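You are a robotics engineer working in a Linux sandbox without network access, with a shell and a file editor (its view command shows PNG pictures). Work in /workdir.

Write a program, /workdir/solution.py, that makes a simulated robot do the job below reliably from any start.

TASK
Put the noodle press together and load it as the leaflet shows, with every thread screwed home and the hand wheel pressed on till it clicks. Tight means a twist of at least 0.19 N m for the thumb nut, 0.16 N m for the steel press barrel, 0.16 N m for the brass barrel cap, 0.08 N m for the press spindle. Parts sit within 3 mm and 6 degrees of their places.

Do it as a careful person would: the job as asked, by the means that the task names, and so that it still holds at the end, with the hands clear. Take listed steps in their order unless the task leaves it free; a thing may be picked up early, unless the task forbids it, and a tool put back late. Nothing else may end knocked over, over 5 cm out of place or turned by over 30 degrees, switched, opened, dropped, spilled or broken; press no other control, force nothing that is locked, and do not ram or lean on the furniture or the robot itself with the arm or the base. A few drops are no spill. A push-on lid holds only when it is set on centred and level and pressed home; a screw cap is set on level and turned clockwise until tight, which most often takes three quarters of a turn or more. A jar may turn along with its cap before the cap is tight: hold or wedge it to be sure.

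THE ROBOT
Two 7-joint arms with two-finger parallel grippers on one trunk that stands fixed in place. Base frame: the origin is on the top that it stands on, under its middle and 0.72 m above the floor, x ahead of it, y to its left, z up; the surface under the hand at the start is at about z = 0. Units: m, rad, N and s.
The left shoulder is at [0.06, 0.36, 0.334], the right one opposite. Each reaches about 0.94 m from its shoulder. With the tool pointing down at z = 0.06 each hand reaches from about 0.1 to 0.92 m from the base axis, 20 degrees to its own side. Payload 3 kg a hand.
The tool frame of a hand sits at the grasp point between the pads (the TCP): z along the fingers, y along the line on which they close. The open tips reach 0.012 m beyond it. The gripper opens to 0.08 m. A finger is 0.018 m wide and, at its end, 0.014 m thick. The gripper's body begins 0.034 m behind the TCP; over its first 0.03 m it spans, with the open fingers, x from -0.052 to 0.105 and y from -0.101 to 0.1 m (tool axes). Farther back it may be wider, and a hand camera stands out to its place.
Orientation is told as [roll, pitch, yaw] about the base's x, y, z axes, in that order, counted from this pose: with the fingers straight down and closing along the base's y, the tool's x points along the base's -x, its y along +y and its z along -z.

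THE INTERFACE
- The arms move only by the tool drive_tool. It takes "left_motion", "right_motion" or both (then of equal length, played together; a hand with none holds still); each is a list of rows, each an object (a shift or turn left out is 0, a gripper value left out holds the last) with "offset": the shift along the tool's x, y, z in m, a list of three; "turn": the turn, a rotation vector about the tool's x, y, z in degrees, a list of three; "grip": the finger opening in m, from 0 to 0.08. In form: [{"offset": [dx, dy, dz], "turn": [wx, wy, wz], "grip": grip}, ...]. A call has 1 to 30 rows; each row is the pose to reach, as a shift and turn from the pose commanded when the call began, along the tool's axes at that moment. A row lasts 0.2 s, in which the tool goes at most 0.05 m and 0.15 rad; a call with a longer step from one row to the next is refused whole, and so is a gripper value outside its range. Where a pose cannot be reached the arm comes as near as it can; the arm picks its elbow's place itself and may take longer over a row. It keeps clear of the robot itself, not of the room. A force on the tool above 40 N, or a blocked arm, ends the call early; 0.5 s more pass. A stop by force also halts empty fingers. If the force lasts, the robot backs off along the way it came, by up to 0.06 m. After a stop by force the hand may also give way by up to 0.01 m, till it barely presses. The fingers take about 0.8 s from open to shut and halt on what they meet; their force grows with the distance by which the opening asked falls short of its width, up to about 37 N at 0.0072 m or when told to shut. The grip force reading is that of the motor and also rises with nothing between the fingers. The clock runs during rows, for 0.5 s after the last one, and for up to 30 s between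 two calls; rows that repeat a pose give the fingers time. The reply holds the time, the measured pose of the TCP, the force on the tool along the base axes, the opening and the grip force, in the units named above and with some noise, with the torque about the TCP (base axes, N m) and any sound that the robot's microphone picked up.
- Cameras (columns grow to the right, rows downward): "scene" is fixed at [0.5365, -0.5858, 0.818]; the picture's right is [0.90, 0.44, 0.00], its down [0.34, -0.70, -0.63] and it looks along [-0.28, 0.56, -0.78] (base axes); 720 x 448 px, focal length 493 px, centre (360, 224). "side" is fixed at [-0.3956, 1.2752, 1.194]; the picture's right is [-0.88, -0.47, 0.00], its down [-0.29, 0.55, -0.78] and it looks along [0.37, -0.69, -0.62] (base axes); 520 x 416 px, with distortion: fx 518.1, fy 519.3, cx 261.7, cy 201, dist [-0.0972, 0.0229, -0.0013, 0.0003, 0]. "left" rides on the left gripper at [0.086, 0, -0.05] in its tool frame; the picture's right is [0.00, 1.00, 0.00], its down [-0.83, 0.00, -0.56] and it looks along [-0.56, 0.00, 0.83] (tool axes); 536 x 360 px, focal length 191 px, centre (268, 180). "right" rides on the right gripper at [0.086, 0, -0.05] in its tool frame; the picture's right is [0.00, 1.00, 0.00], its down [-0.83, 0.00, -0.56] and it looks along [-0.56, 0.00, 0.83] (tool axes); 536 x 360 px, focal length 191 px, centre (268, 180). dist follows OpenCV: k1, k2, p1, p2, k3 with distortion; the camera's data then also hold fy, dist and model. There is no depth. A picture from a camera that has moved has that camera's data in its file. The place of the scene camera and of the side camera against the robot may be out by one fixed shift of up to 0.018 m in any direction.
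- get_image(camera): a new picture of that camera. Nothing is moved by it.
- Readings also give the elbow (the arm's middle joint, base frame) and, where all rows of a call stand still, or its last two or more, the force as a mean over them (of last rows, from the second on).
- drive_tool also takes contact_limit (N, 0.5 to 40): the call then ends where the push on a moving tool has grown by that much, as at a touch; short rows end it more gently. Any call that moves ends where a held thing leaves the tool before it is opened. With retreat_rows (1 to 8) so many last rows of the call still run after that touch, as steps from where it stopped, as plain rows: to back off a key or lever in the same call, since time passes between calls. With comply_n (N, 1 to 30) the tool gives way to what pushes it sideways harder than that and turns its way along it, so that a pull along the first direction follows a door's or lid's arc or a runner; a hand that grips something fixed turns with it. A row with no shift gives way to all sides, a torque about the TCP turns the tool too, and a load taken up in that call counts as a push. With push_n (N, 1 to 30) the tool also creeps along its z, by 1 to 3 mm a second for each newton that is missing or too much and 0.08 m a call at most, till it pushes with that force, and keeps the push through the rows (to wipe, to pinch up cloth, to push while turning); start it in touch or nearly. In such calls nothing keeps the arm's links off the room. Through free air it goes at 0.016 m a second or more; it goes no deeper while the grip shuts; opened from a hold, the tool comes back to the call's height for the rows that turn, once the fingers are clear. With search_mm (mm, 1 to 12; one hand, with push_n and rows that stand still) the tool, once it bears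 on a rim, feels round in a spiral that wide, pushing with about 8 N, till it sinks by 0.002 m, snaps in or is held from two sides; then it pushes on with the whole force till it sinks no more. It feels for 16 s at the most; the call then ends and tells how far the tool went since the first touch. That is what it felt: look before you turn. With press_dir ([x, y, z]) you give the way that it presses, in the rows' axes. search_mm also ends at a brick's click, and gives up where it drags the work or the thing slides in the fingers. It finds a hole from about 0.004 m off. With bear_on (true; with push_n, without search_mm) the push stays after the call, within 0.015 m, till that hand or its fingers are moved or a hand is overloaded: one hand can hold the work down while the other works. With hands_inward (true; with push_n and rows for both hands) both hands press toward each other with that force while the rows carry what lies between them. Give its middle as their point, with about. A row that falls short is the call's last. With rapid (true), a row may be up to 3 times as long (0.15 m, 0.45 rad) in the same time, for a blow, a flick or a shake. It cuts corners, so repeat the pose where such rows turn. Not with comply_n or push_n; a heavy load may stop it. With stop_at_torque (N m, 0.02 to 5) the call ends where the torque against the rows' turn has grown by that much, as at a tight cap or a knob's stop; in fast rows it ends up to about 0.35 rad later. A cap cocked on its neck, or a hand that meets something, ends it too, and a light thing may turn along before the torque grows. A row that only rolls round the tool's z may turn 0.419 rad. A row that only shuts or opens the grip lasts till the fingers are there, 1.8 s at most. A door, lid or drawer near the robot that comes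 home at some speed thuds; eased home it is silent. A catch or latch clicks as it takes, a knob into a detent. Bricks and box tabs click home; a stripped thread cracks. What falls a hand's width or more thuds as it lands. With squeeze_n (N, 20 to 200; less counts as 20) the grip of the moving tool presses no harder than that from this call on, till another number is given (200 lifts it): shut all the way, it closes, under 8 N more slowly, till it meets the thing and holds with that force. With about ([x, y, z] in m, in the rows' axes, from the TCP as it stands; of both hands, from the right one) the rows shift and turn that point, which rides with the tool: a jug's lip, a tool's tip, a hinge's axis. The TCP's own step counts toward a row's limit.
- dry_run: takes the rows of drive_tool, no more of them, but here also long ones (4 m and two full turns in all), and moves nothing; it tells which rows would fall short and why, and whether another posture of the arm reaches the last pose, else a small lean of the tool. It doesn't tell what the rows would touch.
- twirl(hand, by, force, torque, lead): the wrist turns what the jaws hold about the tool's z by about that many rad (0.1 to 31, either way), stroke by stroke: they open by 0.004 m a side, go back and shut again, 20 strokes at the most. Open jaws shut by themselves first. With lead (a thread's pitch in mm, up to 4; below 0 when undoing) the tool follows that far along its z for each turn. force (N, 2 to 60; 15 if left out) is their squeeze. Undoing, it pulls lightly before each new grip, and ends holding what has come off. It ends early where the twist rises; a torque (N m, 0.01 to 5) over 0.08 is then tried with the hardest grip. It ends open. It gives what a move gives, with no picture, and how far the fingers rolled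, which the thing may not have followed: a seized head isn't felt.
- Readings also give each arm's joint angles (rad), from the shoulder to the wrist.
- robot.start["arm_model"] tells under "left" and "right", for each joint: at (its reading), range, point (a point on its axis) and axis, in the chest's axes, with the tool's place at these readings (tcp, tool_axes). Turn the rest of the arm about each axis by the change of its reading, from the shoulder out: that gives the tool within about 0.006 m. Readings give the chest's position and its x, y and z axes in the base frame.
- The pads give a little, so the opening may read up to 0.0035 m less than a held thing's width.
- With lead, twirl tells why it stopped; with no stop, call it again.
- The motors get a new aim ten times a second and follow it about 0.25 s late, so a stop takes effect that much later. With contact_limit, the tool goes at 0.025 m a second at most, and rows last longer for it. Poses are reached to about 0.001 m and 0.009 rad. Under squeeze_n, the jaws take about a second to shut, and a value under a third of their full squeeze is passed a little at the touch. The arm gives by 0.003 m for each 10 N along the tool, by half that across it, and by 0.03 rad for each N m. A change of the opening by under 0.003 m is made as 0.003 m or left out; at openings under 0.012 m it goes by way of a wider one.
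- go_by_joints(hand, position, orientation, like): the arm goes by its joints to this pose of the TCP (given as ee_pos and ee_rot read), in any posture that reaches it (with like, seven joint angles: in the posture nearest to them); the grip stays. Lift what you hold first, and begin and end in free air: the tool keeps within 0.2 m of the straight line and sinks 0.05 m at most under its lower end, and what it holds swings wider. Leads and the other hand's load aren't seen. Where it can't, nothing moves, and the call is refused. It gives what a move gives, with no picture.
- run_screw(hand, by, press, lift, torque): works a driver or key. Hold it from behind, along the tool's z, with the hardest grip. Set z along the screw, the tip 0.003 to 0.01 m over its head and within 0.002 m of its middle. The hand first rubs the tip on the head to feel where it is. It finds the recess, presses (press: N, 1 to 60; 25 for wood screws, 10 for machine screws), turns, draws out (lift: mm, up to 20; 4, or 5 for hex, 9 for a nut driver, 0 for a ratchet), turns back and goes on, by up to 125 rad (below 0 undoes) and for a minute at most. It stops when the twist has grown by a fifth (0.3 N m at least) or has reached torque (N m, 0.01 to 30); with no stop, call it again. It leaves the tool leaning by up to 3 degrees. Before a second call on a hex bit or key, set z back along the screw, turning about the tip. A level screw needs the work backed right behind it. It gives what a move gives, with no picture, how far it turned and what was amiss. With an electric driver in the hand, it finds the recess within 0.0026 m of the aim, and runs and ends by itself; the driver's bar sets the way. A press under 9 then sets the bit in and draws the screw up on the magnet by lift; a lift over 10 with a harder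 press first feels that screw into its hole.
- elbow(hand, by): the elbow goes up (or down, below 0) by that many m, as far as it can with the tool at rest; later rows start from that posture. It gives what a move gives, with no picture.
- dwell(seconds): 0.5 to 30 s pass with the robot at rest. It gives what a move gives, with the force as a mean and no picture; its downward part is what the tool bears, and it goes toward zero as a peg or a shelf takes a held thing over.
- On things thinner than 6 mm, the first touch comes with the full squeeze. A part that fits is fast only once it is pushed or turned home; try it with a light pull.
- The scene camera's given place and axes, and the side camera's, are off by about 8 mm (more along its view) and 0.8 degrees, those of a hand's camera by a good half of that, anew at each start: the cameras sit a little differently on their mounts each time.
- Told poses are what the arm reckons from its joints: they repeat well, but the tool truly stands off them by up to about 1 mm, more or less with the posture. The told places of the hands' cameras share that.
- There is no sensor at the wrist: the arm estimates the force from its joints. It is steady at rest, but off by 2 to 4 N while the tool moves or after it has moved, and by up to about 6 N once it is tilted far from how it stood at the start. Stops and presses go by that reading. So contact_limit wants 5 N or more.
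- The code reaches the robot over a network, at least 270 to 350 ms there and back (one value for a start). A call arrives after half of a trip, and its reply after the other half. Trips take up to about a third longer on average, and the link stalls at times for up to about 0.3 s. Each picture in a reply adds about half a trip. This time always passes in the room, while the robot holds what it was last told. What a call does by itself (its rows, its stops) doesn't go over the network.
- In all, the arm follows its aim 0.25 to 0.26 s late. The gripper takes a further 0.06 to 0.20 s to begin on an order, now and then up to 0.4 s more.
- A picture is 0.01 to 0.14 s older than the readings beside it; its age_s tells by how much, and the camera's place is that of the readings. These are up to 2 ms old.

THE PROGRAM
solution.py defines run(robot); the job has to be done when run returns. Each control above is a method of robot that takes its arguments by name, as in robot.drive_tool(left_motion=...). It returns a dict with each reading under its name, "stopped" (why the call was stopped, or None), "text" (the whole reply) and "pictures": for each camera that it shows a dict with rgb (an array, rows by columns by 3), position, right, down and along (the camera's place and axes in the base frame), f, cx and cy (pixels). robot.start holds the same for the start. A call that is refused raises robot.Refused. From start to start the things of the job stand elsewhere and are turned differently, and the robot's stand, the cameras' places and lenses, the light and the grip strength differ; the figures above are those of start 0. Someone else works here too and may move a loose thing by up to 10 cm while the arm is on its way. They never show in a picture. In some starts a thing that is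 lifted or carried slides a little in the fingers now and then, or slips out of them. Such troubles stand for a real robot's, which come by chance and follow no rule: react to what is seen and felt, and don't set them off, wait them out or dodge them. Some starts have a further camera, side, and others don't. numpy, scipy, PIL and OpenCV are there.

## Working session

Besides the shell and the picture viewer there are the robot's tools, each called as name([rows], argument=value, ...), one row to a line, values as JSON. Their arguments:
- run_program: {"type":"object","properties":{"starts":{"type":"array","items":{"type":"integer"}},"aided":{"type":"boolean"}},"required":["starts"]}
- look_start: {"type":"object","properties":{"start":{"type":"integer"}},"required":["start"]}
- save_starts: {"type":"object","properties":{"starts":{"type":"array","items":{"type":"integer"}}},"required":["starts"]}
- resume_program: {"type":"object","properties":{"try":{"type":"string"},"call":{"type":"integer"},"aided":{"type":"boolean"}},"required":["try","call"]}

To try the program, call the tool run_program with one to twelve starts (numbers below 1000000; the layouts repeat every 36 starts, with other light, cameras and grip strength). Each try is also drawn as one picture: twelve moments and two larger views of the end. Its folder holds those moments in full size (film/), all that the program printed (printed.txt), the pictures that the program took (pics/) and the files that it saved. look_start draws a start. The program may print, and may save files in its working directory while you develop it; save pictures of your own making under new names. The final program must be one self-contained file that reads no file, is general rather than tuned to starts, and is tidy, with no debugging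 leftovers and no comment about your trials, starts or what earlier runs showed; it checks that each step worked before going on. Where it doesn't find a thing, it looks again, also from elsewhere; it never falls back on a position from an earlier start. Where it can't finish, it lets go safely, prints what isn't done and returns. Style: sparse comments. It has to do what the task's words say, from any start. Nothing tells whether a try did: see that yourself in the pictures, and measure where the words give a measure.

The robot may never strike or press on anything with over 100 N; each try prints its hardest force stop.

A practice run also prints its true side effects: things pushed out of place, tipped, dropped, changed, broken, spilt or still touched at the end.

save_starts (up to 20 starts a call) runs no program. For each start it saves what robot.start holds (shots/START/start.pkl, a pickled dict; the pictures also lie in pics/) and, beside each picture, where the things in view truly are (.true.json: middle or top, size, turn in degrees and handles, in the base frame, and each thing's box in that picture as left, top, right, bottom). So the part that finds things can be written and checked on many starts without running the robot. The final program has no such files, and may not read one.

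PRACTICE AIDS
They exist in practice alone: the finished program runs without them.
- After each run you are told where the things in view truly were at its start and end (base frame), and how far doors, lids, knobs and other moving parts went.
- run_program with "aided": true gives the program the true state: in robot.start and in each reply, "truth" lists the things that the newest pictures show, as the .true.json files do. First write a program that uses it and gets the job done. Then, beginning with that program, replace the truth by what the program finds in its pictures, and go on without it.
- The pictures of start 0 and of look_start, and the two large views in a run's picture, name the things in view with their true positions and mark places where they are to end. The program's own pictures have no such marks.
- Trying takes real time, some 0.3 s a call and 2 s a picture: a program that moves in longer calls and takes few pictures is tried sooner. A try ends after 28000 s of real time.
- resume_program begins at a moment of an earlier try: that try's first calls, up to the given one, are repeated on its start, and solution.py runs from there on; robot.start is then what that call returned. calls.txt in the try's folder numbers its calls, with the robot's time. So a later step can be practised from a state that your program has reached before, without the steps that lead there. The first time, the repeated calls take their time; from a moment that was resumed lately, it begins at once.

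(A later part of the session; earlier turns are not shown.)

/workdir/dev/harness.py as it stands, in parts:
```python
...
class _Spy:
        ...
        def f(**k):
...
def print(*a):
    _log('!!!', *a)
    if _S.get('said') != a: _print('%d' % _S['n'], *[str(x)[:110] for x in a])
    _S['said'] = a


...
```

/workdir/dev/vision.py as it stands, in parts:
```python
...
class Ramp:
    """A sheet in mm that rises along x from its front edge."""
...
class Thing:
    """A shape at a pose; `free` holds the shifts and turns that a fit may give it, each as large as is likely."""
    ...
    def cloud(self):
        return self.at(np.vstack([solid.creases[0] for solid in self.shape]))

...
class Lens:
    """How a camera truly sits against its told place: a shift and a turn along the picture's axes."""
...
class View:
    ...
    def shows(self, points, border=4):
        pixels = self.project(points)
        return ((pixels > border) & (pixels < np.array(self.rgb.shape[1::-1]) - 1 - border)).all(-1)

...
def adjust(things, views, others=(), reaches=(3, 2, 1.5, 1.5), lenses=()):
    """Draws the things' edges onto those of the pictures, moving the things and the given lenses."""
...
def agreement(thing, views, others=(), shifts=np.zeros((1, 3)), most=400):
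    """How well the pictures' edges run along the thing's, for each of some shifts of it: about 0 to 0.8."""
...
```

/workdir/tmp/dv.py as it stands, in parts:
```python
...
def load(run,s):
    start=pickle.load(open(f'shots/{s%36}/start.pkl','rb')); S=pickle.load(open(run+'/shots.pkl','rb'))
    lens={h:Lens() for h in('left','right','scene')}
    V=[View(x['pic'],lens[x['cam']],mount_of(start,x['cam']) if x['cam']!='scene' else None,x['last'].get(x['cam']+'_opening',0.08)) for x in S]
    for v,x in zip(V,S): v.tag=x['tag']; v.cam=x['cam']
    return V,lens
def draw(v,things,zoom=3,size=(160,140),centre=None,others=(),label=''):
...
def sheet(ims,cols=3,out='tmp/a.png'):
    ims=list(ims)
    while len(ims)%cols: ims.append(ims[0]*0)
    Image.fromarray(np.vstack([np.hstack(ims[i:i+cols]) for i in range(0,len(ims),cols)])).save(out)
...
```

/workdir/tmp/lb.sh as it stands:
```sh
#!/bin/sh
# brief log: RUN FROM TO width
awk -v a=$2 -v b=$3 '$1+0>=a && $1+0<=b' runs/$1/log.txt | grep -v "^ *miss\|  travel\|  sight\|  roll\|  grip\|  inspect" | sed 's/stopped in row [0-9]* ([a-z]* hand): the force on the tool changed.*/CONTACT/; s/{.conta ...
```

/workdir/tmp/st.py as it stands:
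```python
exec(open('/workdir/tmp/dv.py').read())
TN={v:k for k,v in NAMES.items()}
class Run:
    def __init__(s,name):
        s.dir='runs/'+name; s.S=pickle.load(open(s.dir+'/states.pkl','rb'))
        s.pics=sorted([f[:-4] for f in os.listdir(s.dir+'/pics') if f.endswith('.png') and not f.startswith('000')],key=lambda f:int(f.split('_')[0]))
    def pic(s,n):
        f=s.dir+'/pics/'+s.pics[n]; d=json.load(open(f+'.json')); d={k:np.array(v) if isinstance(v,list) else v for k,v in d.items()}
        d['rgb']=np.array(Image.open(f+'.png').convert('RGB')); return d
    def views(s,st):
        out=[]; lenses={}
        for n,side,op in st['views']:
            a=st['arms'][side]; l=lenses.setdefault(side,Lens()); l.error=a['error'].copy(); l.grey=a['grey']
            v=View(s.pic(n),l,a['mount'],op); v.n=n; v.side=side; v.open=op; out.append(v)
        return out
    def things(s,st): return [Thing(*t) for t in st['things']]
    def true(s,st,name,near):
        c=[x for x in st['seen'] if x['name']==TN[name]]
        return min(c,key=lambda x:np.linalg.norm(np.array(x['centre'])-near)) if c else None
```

View /workdir/tmp/a.png

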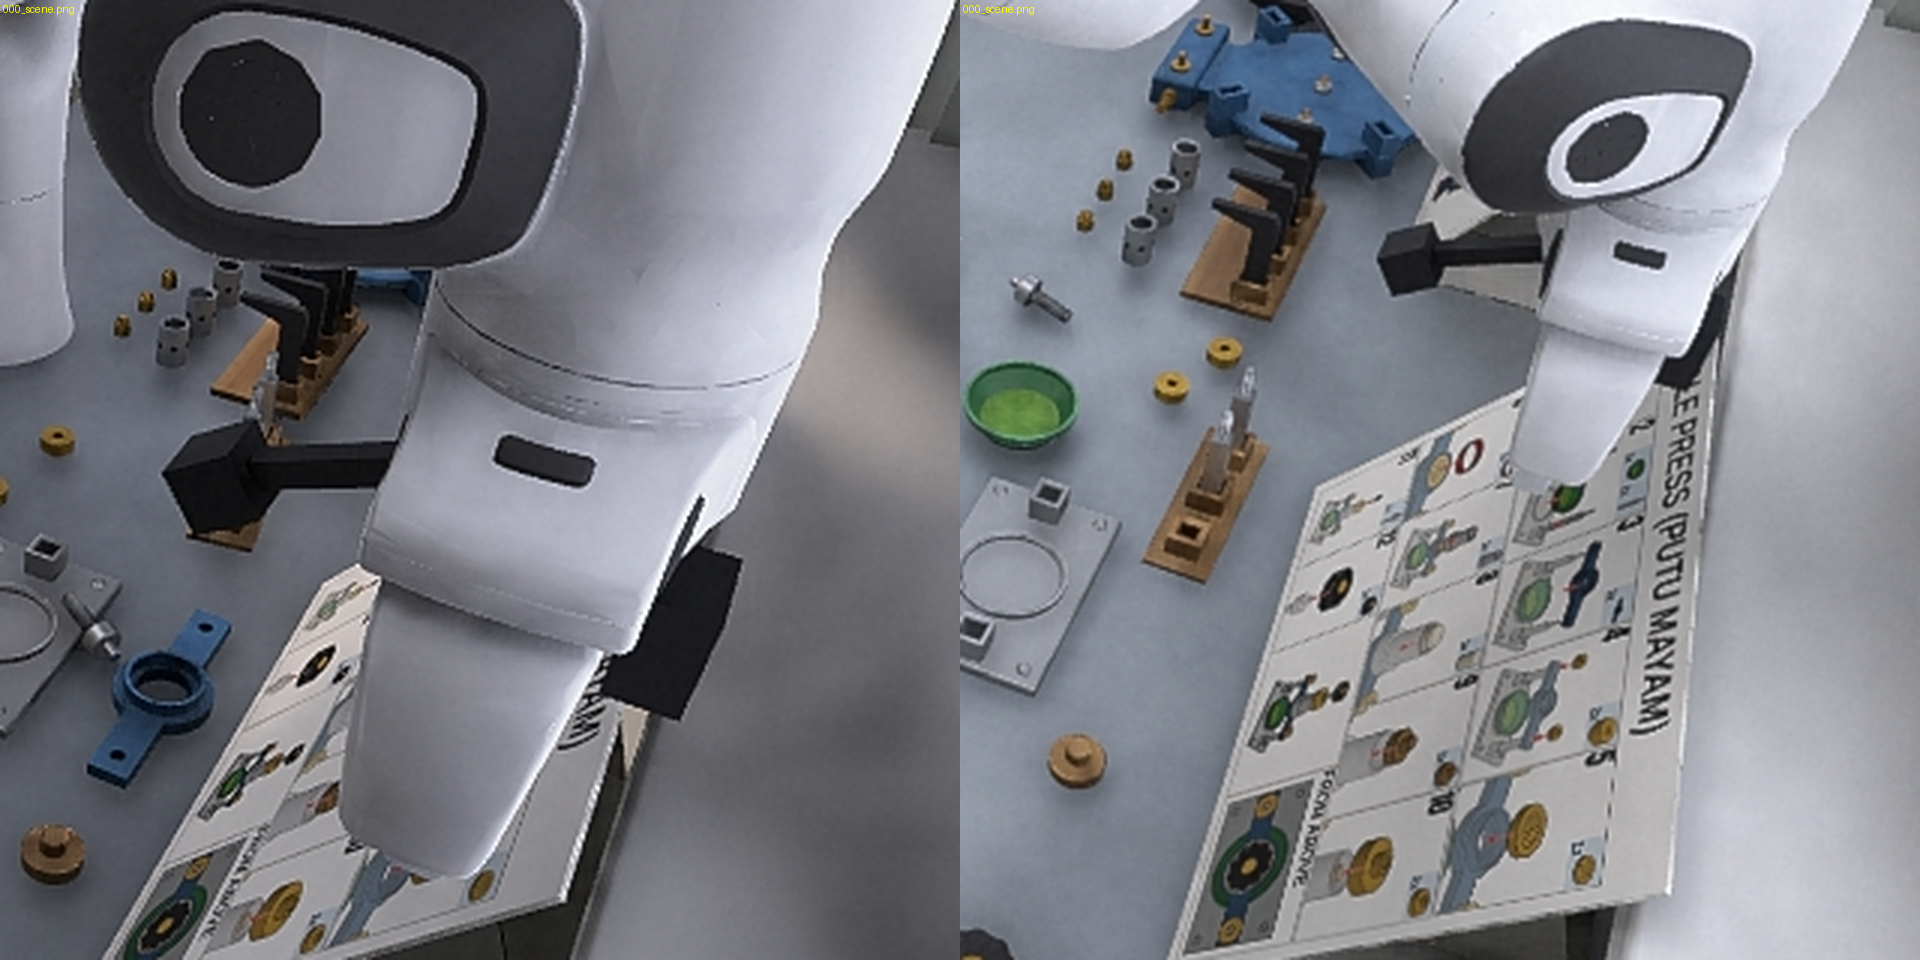

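```bash
cd /workdir && cat > tmp/w3.py <<'EOF'
exec(open('/workdir/tmp/st.py').read())
r=Run('025_start8'); st=r.S[0]; T=[t for t in r.things(st) if t.name=='leaflet' and abs(t.p[1])<.4]
ims=[]
for n in range(16):
    side=r.pics[n].split('_')[1]; a=st['arms'][side]; l=Lens(); l.error=a['error']; l.grey=a['grey']
    v=View(r.pic(n),l,a['mount']); 
    ims.append((v.shows(T[0].cloud()).mean(),n,v))
ims.sort(key=lambda x:-x[0]); print([(round(x[0],2),x[1]) for x in ims])
sheet([draw(v,T,zoom=1.6,size=(536,360),centre=(268,180),label=str(n)) for _,n,v in ims[:4]],2,'tmp/b.png')
EOF
OMP_NUM_THREADS=1 python3 tmp/w3.py
```

```text
[(np.float64(0.43), 10), (np.float64(0.36), 14), (np.float64(0.35), 2), (np.float64(0.34), 11), (np.float64(0.32), 9), (np.float64(0.31), 13), (np.float64(0.31), 15), (np.float64(0.3), 3), (np.float64(0.26), 1), (np.float64(0.26), 6), (np.float64(0.24), 5), (np.float64(0.2), 7), (np.float64(0.19), 12), (np.float64(0.13), 4), (np.float64(0.0), 0), (np.float64(0.0), 8)]
```

View /workdir/tmp/b.png

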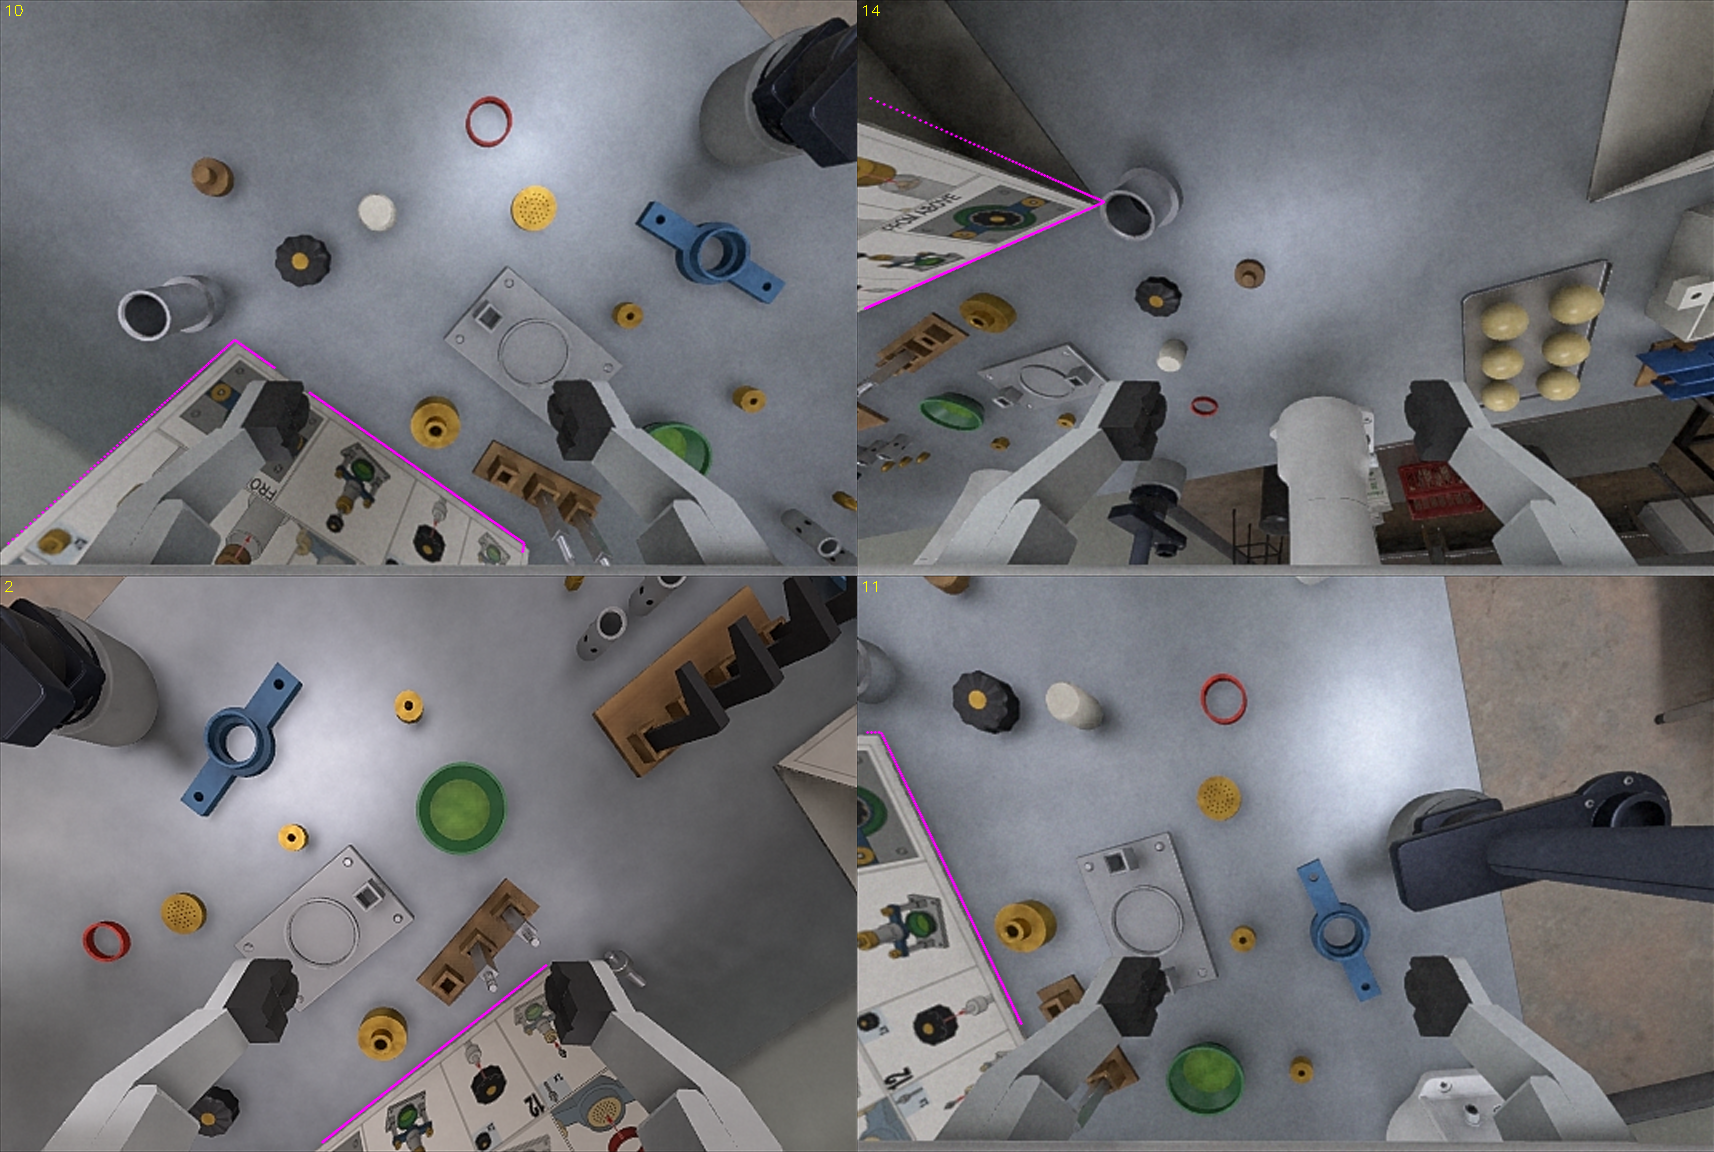

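```bash
cd /workdir && cat > tmp/w3.py <<'EOF'
exec(open('/workdir/tmp/st.py').read())
for run in ('025_start8','025_start6','025_start27','025_start2'):
    r=Run(run); st=r.S[0]; V=[]
    for n in range(16):
        side=r.pics[n].split('_')[1]; a=st['arms'][side]; l=Lens(); l.error=a['error']; l.grey=a['grey']
        V.append(View(r.pic(n),l,a['mount']))
    for t in [t for t in r.things(st) if t.name=='leaflet' and t.p[0]<.65]:
        out=[]
        for d in (150,160,165,170,175,180,190,205,218):
            u=Thing('leaflet',t.p,t.R,[Ramp(210,d,242)])
            sl=np.arange(-.02,.02,.001)[:,None]*u.R[:,1]; u.p+=sl[agreement(u,V,(),sl,200).argmax()]
            adjust([u],V); out.append('%d:%.2f(%.0f)'%(d,agreement(u,V)[0],u.p[1]*1000))
        print(run,t.p*1000,*out)
EOF
OMP_NUM_THREADS=1 python3 tmp/w3.py
```

```text
025_start8 [476.68 670.68   0.  ] 150:0.51(669) 160:0.53(669) 165:0.54(668) 170:0.54(668) 175:0.53(668) 180:0.50(668) 190:0.50(677) 205:0.47(677) 218:0.46(676)
025_start8 [ 344.5  -950.06    0.  ] 150:0.48(-939) 160:0.48(-939) 165:0.49(-939) 170:0.50(-939) 175:0.51(-939) 180:0.51(-939) 190:0.51(-948) 205:0.46(-950) 218:0.43(-950)
025_start8 [508.17 -48.79   0.  ] 150:0.35(-44) 160:0.36(-44) 165:0.38(-44) 170:0.39(-44) 175:0.39(-44) 180:0.42(-44) 190:0.38(-44) 205:0.35(-49) 218:0.36(-48)
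025_start6 [ 295.   -938.49    0.  ] 150:0.51(-938) 160:0.53(-947) 165:0.55(-947) 170:0.57(-947) 175:0.57(-938) 180:0.56(-938) 190:0.63(-939) 205:0.56(-939) 218:0.52(-939)
025_start6 [438.83 -47.08   0.  ] 150:0.42(-52) 160:0.43(-52) 165:0.45(-52) 170:0.46(-52) 175:0.46(-52) 180:0.46(-52) 190:0.39(-53) 205:0.43(-54) 218:0.40(-54)
025_start6 [425.44 676.47   0.  ] 150:0.45(671) 160:0.49(670) 165:0.51(669) 170:0.52(669) 175:0.53(669) 180:0.51(669) 190:0.46(672) 205:0.43(673) 218:0.43(677)
025_start27 [ 296.45 -896.53    0.  ] 150:0.46(-901) 160:0.48(-900) 165:0.50(-900) 170:0.53(-889) 175:0.54(-889) 180:0.56(-889) 190:0.57(-889) 205:0.50(-896) 218:0.46(-895)
025_start27 [425.74 724.58   0.  ] 150:0.42(722) 160:0.43(721) 165:0.44(720) 170:0.44(720) 175:0.45(719) 180:0.45(719) 190:0.43(729) 205:0.44(724) 218:0.42(725)
025_start27 [447.33  36.24   0.  ] 150:0.43(29) 160:0.44(29) 165:0.45(29) 170:0.45(28) 175:0.46(29) 180:0.45(29) 190:0.43(31) 205:0.42(30) 218:0.40(36)
025_start2 [ 508.39 -175.62    0.  ] 150:0.45(-177) 160:0.44(-177) 165:0.42(-177) 170:0.44(-177) 175:0.44(-177) 180:0.44(-177) 190:0.41(-177) 205:0.36(-174) 218:0.36(-176)
025_start2 [474.94 473.53   0.  ] 150:0.45(471) 160:0.46(471) 165:0.46(471) 170:0.47(471) 175:0.48(471) 180:0.47(471) 190:0.45(472) 205:0.45(480) 218:0.43(473)
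```

```bash
cd /workdir; awk '$1+0>=650 && $1+0<=790' runs/025_start34/log.txt | grep -v "^ *miss\|  roll" | sed 's/; the commanded pose.*//' | cut -c1-330 | awk '/  dry /{n++; if(n>3 && n%12) next} {print}' | head -70
```

```text
 652 1527.9    _newdrive r [314.9 -49.5 195. ] [ 0.  0. 43.] F [-0.2  2.   1.2] open 80.1 0N q   
 652 1529.0 refit 1.13 bridge p[315.8 -50.5  73.7] yaw 90.7 tilt 0.5 TRUE c[315. -50.  84.] foot 74 yaw -89.0 tilt 0 views [123, 124]
 652 1529.0 refit 1.37 barrel p[315.2 -50.5  86. ] yaw 75.7 tilt 0.2 TRUE c[315. -50. 118.] foot 86 yaw 127.0 tilt 0 views [123, 124]
 652 1529.0 === BUILD ('dough', 0) cpu 68
 652 1529.0 TAKE dough p[ 284.9 -254.7    0. ] yaw 0.0 tilt 0.0 TRUE c[ 286. -257.   17.] foot 0 yaw 158.0 tilt 0 {}
 654 1529.0    _newdrive r [ 354.6 -697.6  297.6] [-0. -0. -3.] F [0.9 0.4 0.7] open 80.1 0N q   
 656 1534.6    _newdrive l [356.3 695.8 319.3] [ 0. -0.  3.] F [ 0.8 -1.1 -0.7] open 80.1 0N q   
 657 1536.0    _newdrive l [570.6  34.8 198. ] [  -0.    0. -101.] F [ 0.8 -1.1  0.9] open 80.1 0N q   
 658 1540.8    _newdrive l [ 482.9 -102.5  165.8] [   0.   -1. -121.] F [ 0.2 -1.5 -0.1] open 80.1 0N q   left hand out of reach, approached as far as the arm can: row 5 (row 5: joint 1 at its end (1 is at the shoulder); short by 0.031 m and 0.07 rad)
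 658 1543.1 drive fell short: nearest row 23 of 31 [-6.4 -5.8 -0.7] 24 mrad t: 1543.1 left_ee_pos: [0.4829, -0.1025, 0.1658] left_ee_rot: [0.008, -0.01, -2.115] left_wrist_force: [0.2, -1.5, -0.1] left_torque: [0.08, 0.1, 0.14] left_opening: 0.0801 left_gripper_force: 0.0 lef
 658 1543.1 !!! dough: the left arm was held up on its way
 658 1543.1 TAKE dough p[ 284.9 -254.7    0. ] yaw 0.0 tilt 0.0 TRUE c[ 286. -257.   17.] foot 0 yaw 158.0 tilt 0 {}
 659 1543.1   dry left hand would fall short: row 2, 3, 4, 5, 6, 7, 8, 9 (row 2: joint 1 at its end (1 is at the shoulder); short by 0.039 m and 0.07 rad; another posture of the arm reaches the last pose)
 660 1543.1   dry left hand would fall short: row 14, 15, 16, 17, 18, 19, 20 (row 14: joint 1 at its end (1 is at the shoulder); short by 0.037 m and 0.017 rad; another posture of the arm reaches the last pose)
 661 1543.1   dry left hand would fall short: row 1, 2, 17, 18, 19, 20, 21, 22, 23, 24, 25, 26 (row 1: joint 1 at its end (1 is at the shoulder); short by 0.012 m and 0.07 rad; another posture of the arm reaches the last pose)
 670 1543.1   dry left hand would fall short: row 24, 25, 26, 27, 28, 29, 30 (row 24: joint 1 at its end (1 is at the shoulder); short by 0.037 m and 0.017 rad; another posture of the arm reaches the last pose)
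 682 1543.1   dry left hand would fall short: row 1, 2, 3, 4, 5, 6, 7, 8, 9, 10, 11, 12, 13, 14, 15, 16 (row 1: joint 1 at its end (1 is at the shoulder); short by 0.026 m and 0.105 rad; another posture of the arm reaches the last pose)
 694 1543.1   dry left hand would fall short: row 2, 3, 4, 5, 6, 7, 8, 9 (row 2: joint 1 at its end (1 is at the shoulder); short by 0.039 m and 0.035 rad; another posture of the arm reaches the last pose)
 698 1543.1 !!! dough: the left arm found no way
 698 1543.1 TAKE dough p[ 284.9 -254.7    0. ] yaw 0.0 tilt 0.0 TRUE c[ 286. -257.   17.] foot 0 yaw 158.0 tilt 0 {}
 706 1543.1   dry left hand would fall short: row 1, 2, 17, 18, 19, 20, 21, 22, 23, 24, 25, 26 (row 1: joint 1 at its end (1 is at the shoulder); short by 0.012 m and 0.07 rad; another posture of the arm reaches the last pose)
 718 1543.1   dry left hand would fall short: row 24, 25, 26, 27, 28, 29, 30 (row 24: joint 1 at its end (1 is at the shoulder); short by 0.037 m and 0.017 rad; another posture of the arm reaches the last pose)
 730 1543.1   dry left hand would fall short: row 16, 17, 18, 19, 20, 21, 22 (row 16: joint 1 at its end (1 is at the shoulder); short by 0.037 m and 0.017 rad; another posture of the arm reaches the last pose)
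 738 1543.1 !!! dough: the left arm found no way
 738 1543.1 TAKE dough p[ 284.9 -254.7    0. ] yaw 0.0 tilt 0.0 TRUE c[ 286. -257.   17.] foot 0 yaw 158.0 tilt 0 {}
 740 1543.1    _newdrive l [ 482.8 -102.5  191.3] [   0.   -1. -121.] F [ 1.4 -1.3 -2.5] open 80.1 0N q   
 741 1581.3    _newdrive l [479.5 604.4 284. ] [  0.  -1. -21.] F [ 0.1 -1.2 -0.3] open 80.1 0N q   
 742 1586.2    _newdrive l [355.4 696.1 294.4] [0. 0. 3.] F [ 1.3 -1.6 -1.9] open 80.1 0N q   
 744 1587.8    _newdrive r [ 286.2 -255.3  107.7] [-0. 28. -0.] F [ 0.1 -0.1  1.1] open 80.1 0N q   
 745 1592.6    _newdrive r [ 284.9 -255.2   84.6] [ 0. 29.  0.] F [ 1.  -1.5  1.8] open 80.1 0N q   
 746 1593.6    _newdrive r [ 285.  -255.1   84.8] [ 0. 29.  0.] F [ 1.1 -1.5  1.8] open 80.1 0N q   
 751 1599.8    _newdrive r [ 285.3 -255.3   85.3] [ 0. 29.  0.] F [-0.6  0.2 -0.7] open 80.1 0N q   
 751 1600.9 refit 1.16 dough p[ 286.3 -257.     0.4] yaw 0.0 tilt 0.0 TRUE c[ 286. -257.   17.] foot 0 yaw 158.0 tilt 0 views [125, 126]
 752 1600.9    grip r [ 285.4 -255.3   85.2] [ 0. 29.  0.] F [-0.5  0.2 -0.8] open 45.1 0N q   
 753 1602.4    _newdrive r [ 285.9 -256.5   59.3] [-0. 29. -1.] F [-1.1 -0.8  1.4] open 45.1 0N q   
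 754 1603.4    _newdrive r [ 286.4 -256.7   34.5] [-0. 29.  0.] F [ 0.7 -0.6  2.1] open 45.1 0N q  {'contact_limit': 9} 
 755 1605.8    grip r [ 286.3 -256.7   34.5] [ 0. 29.  0.] F [ 0.7 -0.6  2.5] open 35.0 0N q   
 756 1607.0    grip r [ 286.3 -256.7   34.5] [ 0. 29.  0.] F [ 0.7 -0.6  2.5] open 30.0 8N q   
 757 1608.2    _newdrive r [ 286.3 -256.7   34.4] [ 0. 29.  0.] F [ 0.7 -0.7  2.5] open 31.9 0N q   stopped in row 1 (right hand): the held thing left the tool
 757 1608.9 !!! dough: it is not in the fingers
 757 1608.9 HUNT dough p[ 286.3 -256.9    0. ] yaw 0.0 tilt 0.0 TRUE c[ 286. -257.   17.] foot 0 yaw 158.0 tilt 0
 759 1608.9    _newdrive r [ 285.4 -256.6  114.5] [ 0. 29.  0.] F [-0.9  0.3  0. ] open 30.8 0N q   
 760 1611.2    _newdrive r [ 259.9 -242.6  269.6] [  0.  -0. -29.] F [-1.4 -1.1  1.7] open 80.1 0N q   
 761 1613.7    _newdrive r [ 260.  -242.4  269.6] [  0.  -0. -29.] F [-1.2 -1.3  1.5] open 80.1 0N q   
 764 1614.9    _newdrive r [ 319.5 -325.2  284.8] [ 0. -0. 95.] F [ 0.  -0.8  2.2] open 80.1 0N q   
 765 1620.7    _newdrive r [ 333.4 -344.4  270.8] [ -0.   0. 118.] F [0.9 2.1 1.7] open 80.1 0N q   
 766 1623.0    _newdrive r [ 333.4 -344.4  270.8] [ -0.   0. 118.] F [1.  2.1 1.7] open 80.1 0N q   
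 769 1624.3    _newdrive r [ 374.  -304.3  270. ] [  0.   0. 151.] F [0.9 0.3 0.3] open 80.1 0N q   
 770 1627.2    _newdrive r [ 373.8 -304.4  270.1] [  0.   0. 151.] F [0.7 0.3 0.2] open 80.1 0N q   
 773 1628.5    _newdrive r [ 333.8 -168.8  269.7] [   0.    0. -118.] F [-1.4 -1.6 -0.9] open 80.1 0N q   
 774 1633.2    _newdrive r [ 333.9 -169.1  269.8] [   0.    0. -119.] F [-1.3 -1.7 -0.8] open 80.1 0N q   
 775 1634.5 seek [('dough p[ 294.7 -305.5   16.8] yaw 96.6 tilt 90.0 TRUE c[ 292', '1.08')]
 777 1634.5    _newdrive r [ 446.4 -422.9  298.1] [  1.   3. 116.] F [-2.2  0.2  0.6] open 80.1 0N q   
 778 1645.6    _newdrive r [ 355.9 -696.7  295.9] [-0. -0. -3.] F [-0.7  0.2  1.1] open 80.1 0N q   
 780 1650.2    _newdrive l [612.4  47.6 253.3] [ 13.  -2. -39.] F [ 0.8 -1.6  0.4] open 80.1 0N q   
 781 1655.5    _newdrive l [549.5 -72.9 211.3] [ 10.  -3. -47.] F [ 0.  -0.1 -0.6] open 80.1 0N q   left hand out of reach, approached as far as the arm can: row 4 (row 4: joint 1 at its end (1 is at the shoulder); short by 0.017 m and 0.017 rad)
 781 1657.3 drive fell short: nearest row 23 of 33 [ 7.7 13.8  6. ] 9 mrad t: 1657.3 left_ee_pos: [0.5495, -0.0729, 0.2113] left_ee_rot: [0.18, -0.045, -0.813] left_wrist_force: [0.0, -0.1, -0.6] left_torque: [-0.15, 0.12, -0.01] left_opening: 0.0801 left_gripper_force: 0.1 
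 781 1657.3 !!! dough: the left arm was held up on its way
 781 1657.3 HUNT dough p[ 286.3 -256.9    0. ] yaw 0.0 tilt 0.0 TRUE c[ 292. -289.   16.] foot -8 yaw -176.0 tilt 88
 785 1657.3   dry left hand would fall short: row 1, 2, 3, 4, 5, 6, 7, 8, 9, 10, 11, 12, 13, 14, 15, 16, 17, 18, 19, 20, 21, 22, 23, 24, 25, 26, 27, 28, 29, 30 (row 1: joint 1 at its end (1 is at the shoulder); short by 0.009 m and 0.105 rad; another posture of the arm reaches 
```

```bash
cd /workdir && awk '$1+0>=660' runs/025_start8/log.txt | grep -v "^ *miss\|  roll\|  grip" | sed 's/; the commanded pose.*//' | cut -c1-220 | awk '/  dry /{n++; if(n>3 && n%12) next} {print}' | (head -22; echo ...; tail -32)
```

```text
 660 1433.0    _newdrive l [314.5   0.5 243.6] [  0.  -0. 136.] F [-0.4 -2.2 -0.1] open 79.8 0N q   
 661 1435.0    _newdrive l [445.  -31.3  64.8] [ -0.  -0. 135.] F [-1.7 -1.7  1.5] open 79.8 0N q   
 662 1437.1    _newdrive l [444.8 -30.9  64.7] [ -0.   0. 135.] F [-1.9 -1.9  1. ] open 79.8 0N q   
 667 1443.5    _newdrive l [445.1 -32.   64.9] [ -0.  -1. 135.] F [-0.6 -1.7  0.9] open 79.8 0N q   
 667 1444.7 refit 1.03 cap p[441.  -31.3   0.6] yaw 0.0 tilt 0.0 TRUE c[441. -29.  13.] foot 0 yaw -144.0 tilt 0 views [130, 131]
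 669 1446.0    _newdrive l [440.4 -30.4  40.8] [ -0.   0. 135.] F [-0.5 -2.9  0.9] open 64.7 0N q   
 670 1447.3    _newdrive l [441.  -30.6  23.4] [ -0.   1. 135.] F [-0.9 -0.8  2. ] open 64.7 0N q  {'contact_limit': 9} stopped in row 7 (left hand): the force on the tool changed by as much as was asked
 671 1449.6    _newdrive l [441.3 -30.1  63.2] [  0.   0. 135.] F [-0.6 -2.7  1.7] open 64.7 0N q   
 671 1450.8 !!! barrel cap: the fingers met something on their way down
 671 1450.8 TAKE cap p[441.  -31.3   0.6] yaw 0.0 tilt 0.0 TRUE c[441. -29.  13.] foot 0 yaw -144.0 tilt 0 {}
 673 1450.8    _newdrive l [440.4 -30.4  64.9] [  0.  -0. 135.] F [ 0.2 -1.   2.4] open 79.8 0N q   
 674 1453.1    _newdrive l [440.4 -30.4  64.9] [  0.  -0. 135.] F [ 0.2 -1.   2.4] open 79.8 0N q   
 679 1459.5    _newdrive l [440.6 -30.1  65.2] [  0.   0. 135.] F [ 0.5 -0.3  1. ] open 79.8 0N q   
 679 1460.5 refit 1.02 cap p[441.1 -31.3   0.5] yaw 0.0 tilt 0.0 TRUE c[441. -29.  13.] foot 0 yaw -144.0 tilt 0 views [132, 133]
 681 1461.9    _newdrive l [440.1 -29.6  39.6] [  0.  -0. 135.] F [-1.6 -0.9  0.3] open 64.7 0N q   
 682 1462.9    _newdrive l [441.  -30.6  16.1] [ -0.   1. 135.] F [-2.5 -1.7  5.2] open 64.7 0N q  {'contact_limit': 9} 
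 684 1467.3    _newdrive l [441.1 -30.5  60.6] [  0.   0. 135.] F [ 0.2 -1.7 -2.3] open 53.1 31N q   
 685 1468.9 feel 1.04 moved [ 0. -0.  0.] [ 0. -0. -0.] cap p[440.8 -31.3  45.2] yaw 0.1 tilt 0.2 TRUE c[441. -29.  58.] foot 45 yaw -144.0 tilt 0 view 134
 685 1468.9 took with left goal cap p[315.4  -2.2 144.5] yaw 30.9 tilt 0.0 TRUE c[441. -29.  58.] foot hold [-0.9 -0.  15.4]
 685 1468.9 DELIVER left
 687 1468.9    _newdrive l [316.6  -1.9 276. ] [  0.   0. 166.] F [-0.9 -1.8 -1.2] open 53.1 31N q   
 688 1472.3    _newdrive l [316.3  -1.7 196.2] [ -0.   1. 165.] F [ 0.1 -0.8  1.3] open 53.1 31N q   
...
.4   5.6] yaw -159.2 tilt 80.6 TRUE c[555. 213.  11.] foot -12 yaw -62.0 tilt 80 views [145]
 744 1646.8 take: replan
 744 1646.8 TAKE spindle p[582.4 220.4   5.6] yaw -159.2 tilt 80.6 TRUE c[555. 213.  11.] foot -12 yaw -62.0 tilt 80 {}
 744 1646.8 !!! spindle: the left arm found no way
 744 1646.8 TAKE spindle p[582.4 220.4   5.6] yaw -159.2 tilt 80.6 TRUE c[555. 213.  11.] foot -12 yaw -62.0 tilt 80 {}
 744 1646.8 !!! spindle: the left arm has no way to its rest
 744 1646.8 TAKE spindle p[582.4 220.4   5.6] yaw -159.2 tilt 80.6 TRUE c[555. 213.  11.] foot -12 yaw -62.0 tilt 80 {}
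 744 1646.8 !!! spindle: the left arm has no way to its rest
 744 1646.8 TAKE spindle p[582.4 220.4   5.6] yaw -159.2 tilt 80.6 TRUE c[555. 213.  11.] foot -12 yaw -62.0 tilt 80 {}
 744 1646.8 !!! spindle: the left arm has no way to its rest
 744 1646.8 TAKE spindle p[582.4 220.4   5.6] yaw -159.2 tilt 80.6 TRUE c[555. 213.  11.] foot -12 yaw -62.0 tilt 80 {}
 744 1646.8 !!! spindle: the left arm has no way to its rest
 744 1646.8 TAKE spindle p[582.4 220.4   5.6] yaw -159.2 tilt 80.6 TRUE c[555. 213.  11.] foot -12 yaw -62.0 tilt 80 {}
 744 1646.8 !!! spindle: the left arm has no way to its rest
 744 1646.8 TAKE spindle p[582.4 220.4   5.6] yaw -159.2 tilt 80.6 TRUE c[555. 213.  11.] foot -12 yaw -62.0 tilt 80 {}
 744 1646.8 !!! spindle: the left arm has no way to its rest
 744 1646.8 TAKE spindle p[582.4 220.4   5.6] yaw -159.2 tilt 80.6 TRUE c[555. 213.  11.] foot -12 yaw -62.0 tilt 80 {}
 744 1646.8 !!! spindle: the left arm has no way to its rest
 744 1646.8 TAKE spindle p[582.4 220.4   5.6] yaw -159.2 tilt 80.6 TRUE c[555. 213.  11.] foot -12 yaw -62.0 tilt 80 {}
 744 1646.8 !!! spindle: the left arm has no way to its rest
 744 1646.8 !!! the left arm has no way to its rest
 744 1646.8 !!! the left arm has no way to its rest
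 744 1646.8 !!! the left arm has no way to its rest
 744 1646.8 !!! not done: spindle, hand wheel
```

```bash
cd /workdir && python3 - <<'EOF'
import pickle,numpy as np
for s in (0,34):
    st=pickle.load(open(f'shots/{s}/start.pkl','rb'))
    for h in('left','right'): print(s,h,np.round(st['arm_model'][h]['range'],2).tolist())
EOF
grep -h "  dry\|out of reach" runs/02[345]_*/log.txt | sed 's/.*(row [0-9]*: //; s/; short by.*//' | sort | uniq -c | sort -rn | head -20; for r in runs/02[45]_*; do echo $r dry $(grep -c "  dry" $r/log.txt) short $(grep -c "fell short\|out of reach" $r/log.txt); done; awk '$1+0>=722 && $1+0<=735' runs/024_start0/log.txt | grep -v "^ *miss" | cut -c1-260;  tmp/lb.sh 025_start18 444 453; tmp/lb.sh 025_start34 262 271;
```

```text
0 left [[-2.86, 2.86], [-1.73, 1.73], [-2.86, 2.86], [0.1, 3.04], [-2.86, 2.86], [-0.58, 3.12], [-3.65, 2.08]]
0 right [[-2.86, 2.86], [-1.73, 1.73], [-2.86, 2.86], [0.1, 3.04], [-2.86, 2.86], [-0.58, 3.12], [-3.65, 2.08]]
34 left [[-2.86, 2.86], [-1.73, 1.73], [-2.86, 2.86], [0.1, 3.04], [-2.86, 2.86], [-0.58, 3.12], [-3.65, 2.08]]
34 right [[-2.86, 2.86], [-1.73, 1.73], [-2.86, 2.86], [0.1, 3.04], [-2.86, 2.86], [-0.58, 3.12], [-3.65, 2.08]]
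    193 joint 1 at its end (1 is at the shoulder)
     13 the arm would meet the robot's body
      2 the arm would meet the other arm
      2 joint 4 at its end (1 is at the shoulder)
runs/024_start0 dry 0 short 0
runs/024_start1 dry 0 short 0
runs/024_start21 dry 0 short 0
runs/024_start26 dry 0 short 0
runs/024_start30 dry 0 short 0
runs/024_start4 dry 0 short 0
runs/025_start13 dry 0 short 4
runs/025_start18 dry 6 short 3
runs/025_start2 dry 0 short 1
runs/025_start27 dry 0 short 1
runs/025_start3 dry 5 short 3
runs/025_start34 dry 191 short 5
runs/025_start6 dry 0 short 0
runs/025_start8 dry 0 short 0
 722 1582.1    grip l [  90.7 -206.3   33.7] [   0.  -23. -105.] F [0.4 1.8 1.5] open 32.2 1N q   
 723 1583.6    take l [  91.  -205.9   78.8] [   0.  -23. -105.] F [0.4 1.9 0.8] open 32.2 1N q   
 724 1585.2 feel 0.65 moved [-0.9 -0.  -2.1] [0.  0.7 0. ] dough p[  91.7 -204.6   47.3] yaw 0.0 tilt 0.8 TRUE c[  90. -206.   62.] foot 45 yaw -177.0 tilt 0 view 143
 724 1585.2 took with left goal dough p[200.  -68.7   0. ] yaw 0.0 tilt 0.0 TRUE c[  90. -206.   62.]  hold [12.4 -0.  29. ]
 724 1585.2 DELIVER left
 726 1585.2    travel l [ 100.  -189.1   68. ] [  -0.  -21. -100.] F [0.2 2.4 1.5] open 32.2 0N q [ 1.2  0.5  0.3  2.4 -0.2 -0.1 -0.1]  stopped in row 3 (left hand): the arm was blocked (arm near the robot's body); the commanded pose is now the measured one
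 726 1588.0 !!! dough: the left arm was held up on its way
 726 1588.0 DELIVER left
 728 1588.0    travel l [ 100.  -189.4   68.2] [  -0.  -21. -100.] F [-0.4  1.4  0.5] open 32.2 1N q [ 1.2  0.5  0.3  2.4 -0.2 -0.1 -0.1]  stopped in row 2 (left hand): the arm was blocked (arm near the robot's body); the commanded pose is now the measured one
 728 1591.2 !!! dough: the left arm was held up on its way
 728 1591.2 DELIVER left
 730 1591.2    travel l [ 102.9 -185.2   65.7] [ -0. -20. -99.] F [0.9 2.4 0.9] open 32.2 0N q [ 1.2  0.5  0.2  2.4 -0.2 -0.1 -0.1]  stopped in row 2 (left hand): the arm was blocked (arm near the robot's body); the commanded pose is now the measured one
 730 1594.4 !!! dough: the left arm was held up on its way
 730 1594.4 DELIVER left
 732 1594.4    travel l [199.6 -69.2  97.1] [ -0. -24. -45.] F [-0.4 -0.5  0.1] open 32.2 1N q [ 2.1  0.3 -0.7  2.7  0.2 -0.2  0.5]  
 733 1599.5    travel l [199.9 -70.   70.7] [  0. -23. -45.] F [-1.   1.1  1.7] open 32.2 1N q [ 2.   0.4 -0.6  2.7  0.2 -0.2  0.5]  
 734 1600.6    sight l [199.  -69.8  70.9] [  0. -23. -45.] F [-1.   0.4  1.9] open 32.2 1N q   
 735 1601.8 feel 0.92 moved [-0.  0. -0.] [-0.  0. -0.] dough p[199.4 -68.4  39.3] yaw 60.0 tilt 0.2 TRUE c[199. -70.  54.] foot 37 yaw -117.0 tilt 1 view 144
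 444 1145.7    _newdrive l [314.   68.8 156.7] [  0.   0. 136.] F [-0.3 -0.7  0.1] open 80.0 0N 
 444 1146.8 refit 1.13 bridge p[315.4  -1.4  75. ] yaw 89.9 tilt 0.1 TRUE c[314.  -1.  84.] foot 74 yaw 90.0 tilt 0 
 444 1146.8 refit 1.12 nut p[315.9  67.6  84.1] yaw -90.8 tilt 0.2 TRUE c[315.  68.  91.] foot 84 yaw 46.0 tilt 0 
 444 1146.8 === BUILD ('die', 0) cpu 53
 444 1146.8 TAKE die p[  82.5 -180.7    0. ] yaw 0.0 tilt 0.0 TRUE c[  84. -180.    4.] foot 0 yaw 37.0 tilt 0 {}
 446 1146.8    _newdrive l [313.7  69.3 181.2] [  0.   0. 136.] F [ 0.7 -1.1 -1. ] open 80.0 0N 
 447 1151.9    _newdrive l [  81.2 -181.2   66.5] [   0.  -22. -105.] F [ 1.9 -1.5  1.3] open 80.0 0N 
 448 1156.7    _newdrive l [  80.9 -181.    66.8] [   0.  -23. -105.] F [ 1.7 -1.3  1.2] open 80.0 0N 
 449 1158.0 refit 1.09 die p[  84.1 -180.6    0. ] yaw 0.0 tilt 0.0 TRUE c[  84. -180.    4.] foot 0 yaw 37.0 tilt 0 
 451 1159.9    _newdrive l [  83.5 -180.4   42.6] [  -0.  -23. -105.] F [ 1.3 -2.1  0.1] open 55.0 0N 
 452 1161.0    _newdrive l [  83.5 -180.1   42.6] [  -0.  -23. -105.] F [ 1.3 -1.9 -0.1] open 55.0 0N left hand out of reach, approached as far as the arm can: row 1 (row
 452 1162.0 drive fell short: nearest row 0 of 8 [0.1 0.3 3.6] 2 mrad t: 1162.0 left_ee_pos: [0.0835, -0.1801, 0.0426] left_ee_rot: [-0.002, -0.401, -1.825] left_wrist_fo
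 453 1162.0    _newdrive l [  83.8 -180.3   81.7] [  -0.  -23. -105.] F [ 0.7 -1.6 -2.1] open 55.0 0N 
 453 1163.2 !!! die: the fingers met something on their way down
 453 1163.2 TAKE die p[  84.1 -180.6    0. ] yaw 0.0 tilt 0.0 TRUE c[  84. -180.    4.] foot 0 yaw 37.0 tilt 0 {}
 262  403.6    _newdrive l [313.6  85.2  64.3] [  0.  -0. -60.] F [ 0.4 -1.7  1.1] open 79.8 0N 
 267  409.4    _newdrive l [313.4  85.2  64.2] [  0.  -0. -60.] F [ 0.  -0.8  0. ] open 79.8 0N 
 267  410.4 refit 1.22 nut p[312.2  85.5   0.1] yaw 0.0 tilt 0.0 TRUE c[312.  84.   8.] foot 0 yaw 39.0 tilt 0 
 269  412.4    _newdrive l [312.1  83.9  39.9] [  0.  -0. -60.] F [ 1.  -0.9  0.5] open 37.2 0N 
 270  413.5    _newdrive l [312.9  83.6  37.9] [  0.  -0. -60.] F [-0.2 -0.3  1.4] open 37.2 0N CONTACT
 271  415.0    _newdrive l [312.7  83.8  77.7] [  0.  -0. -60.] F [ 0.8 -1.7 -0.3] open 37.2 0N 
 271  416.0 !!! thumb nut: the fingers met something on their way down
 271  416.0 TAKE nut p[312.2  85.5   0.1] yaw 0.0 tilt 0.0 TRUE c[312.  84.   8.] foot 0 yaw 39.0 tilt 0 {}
```

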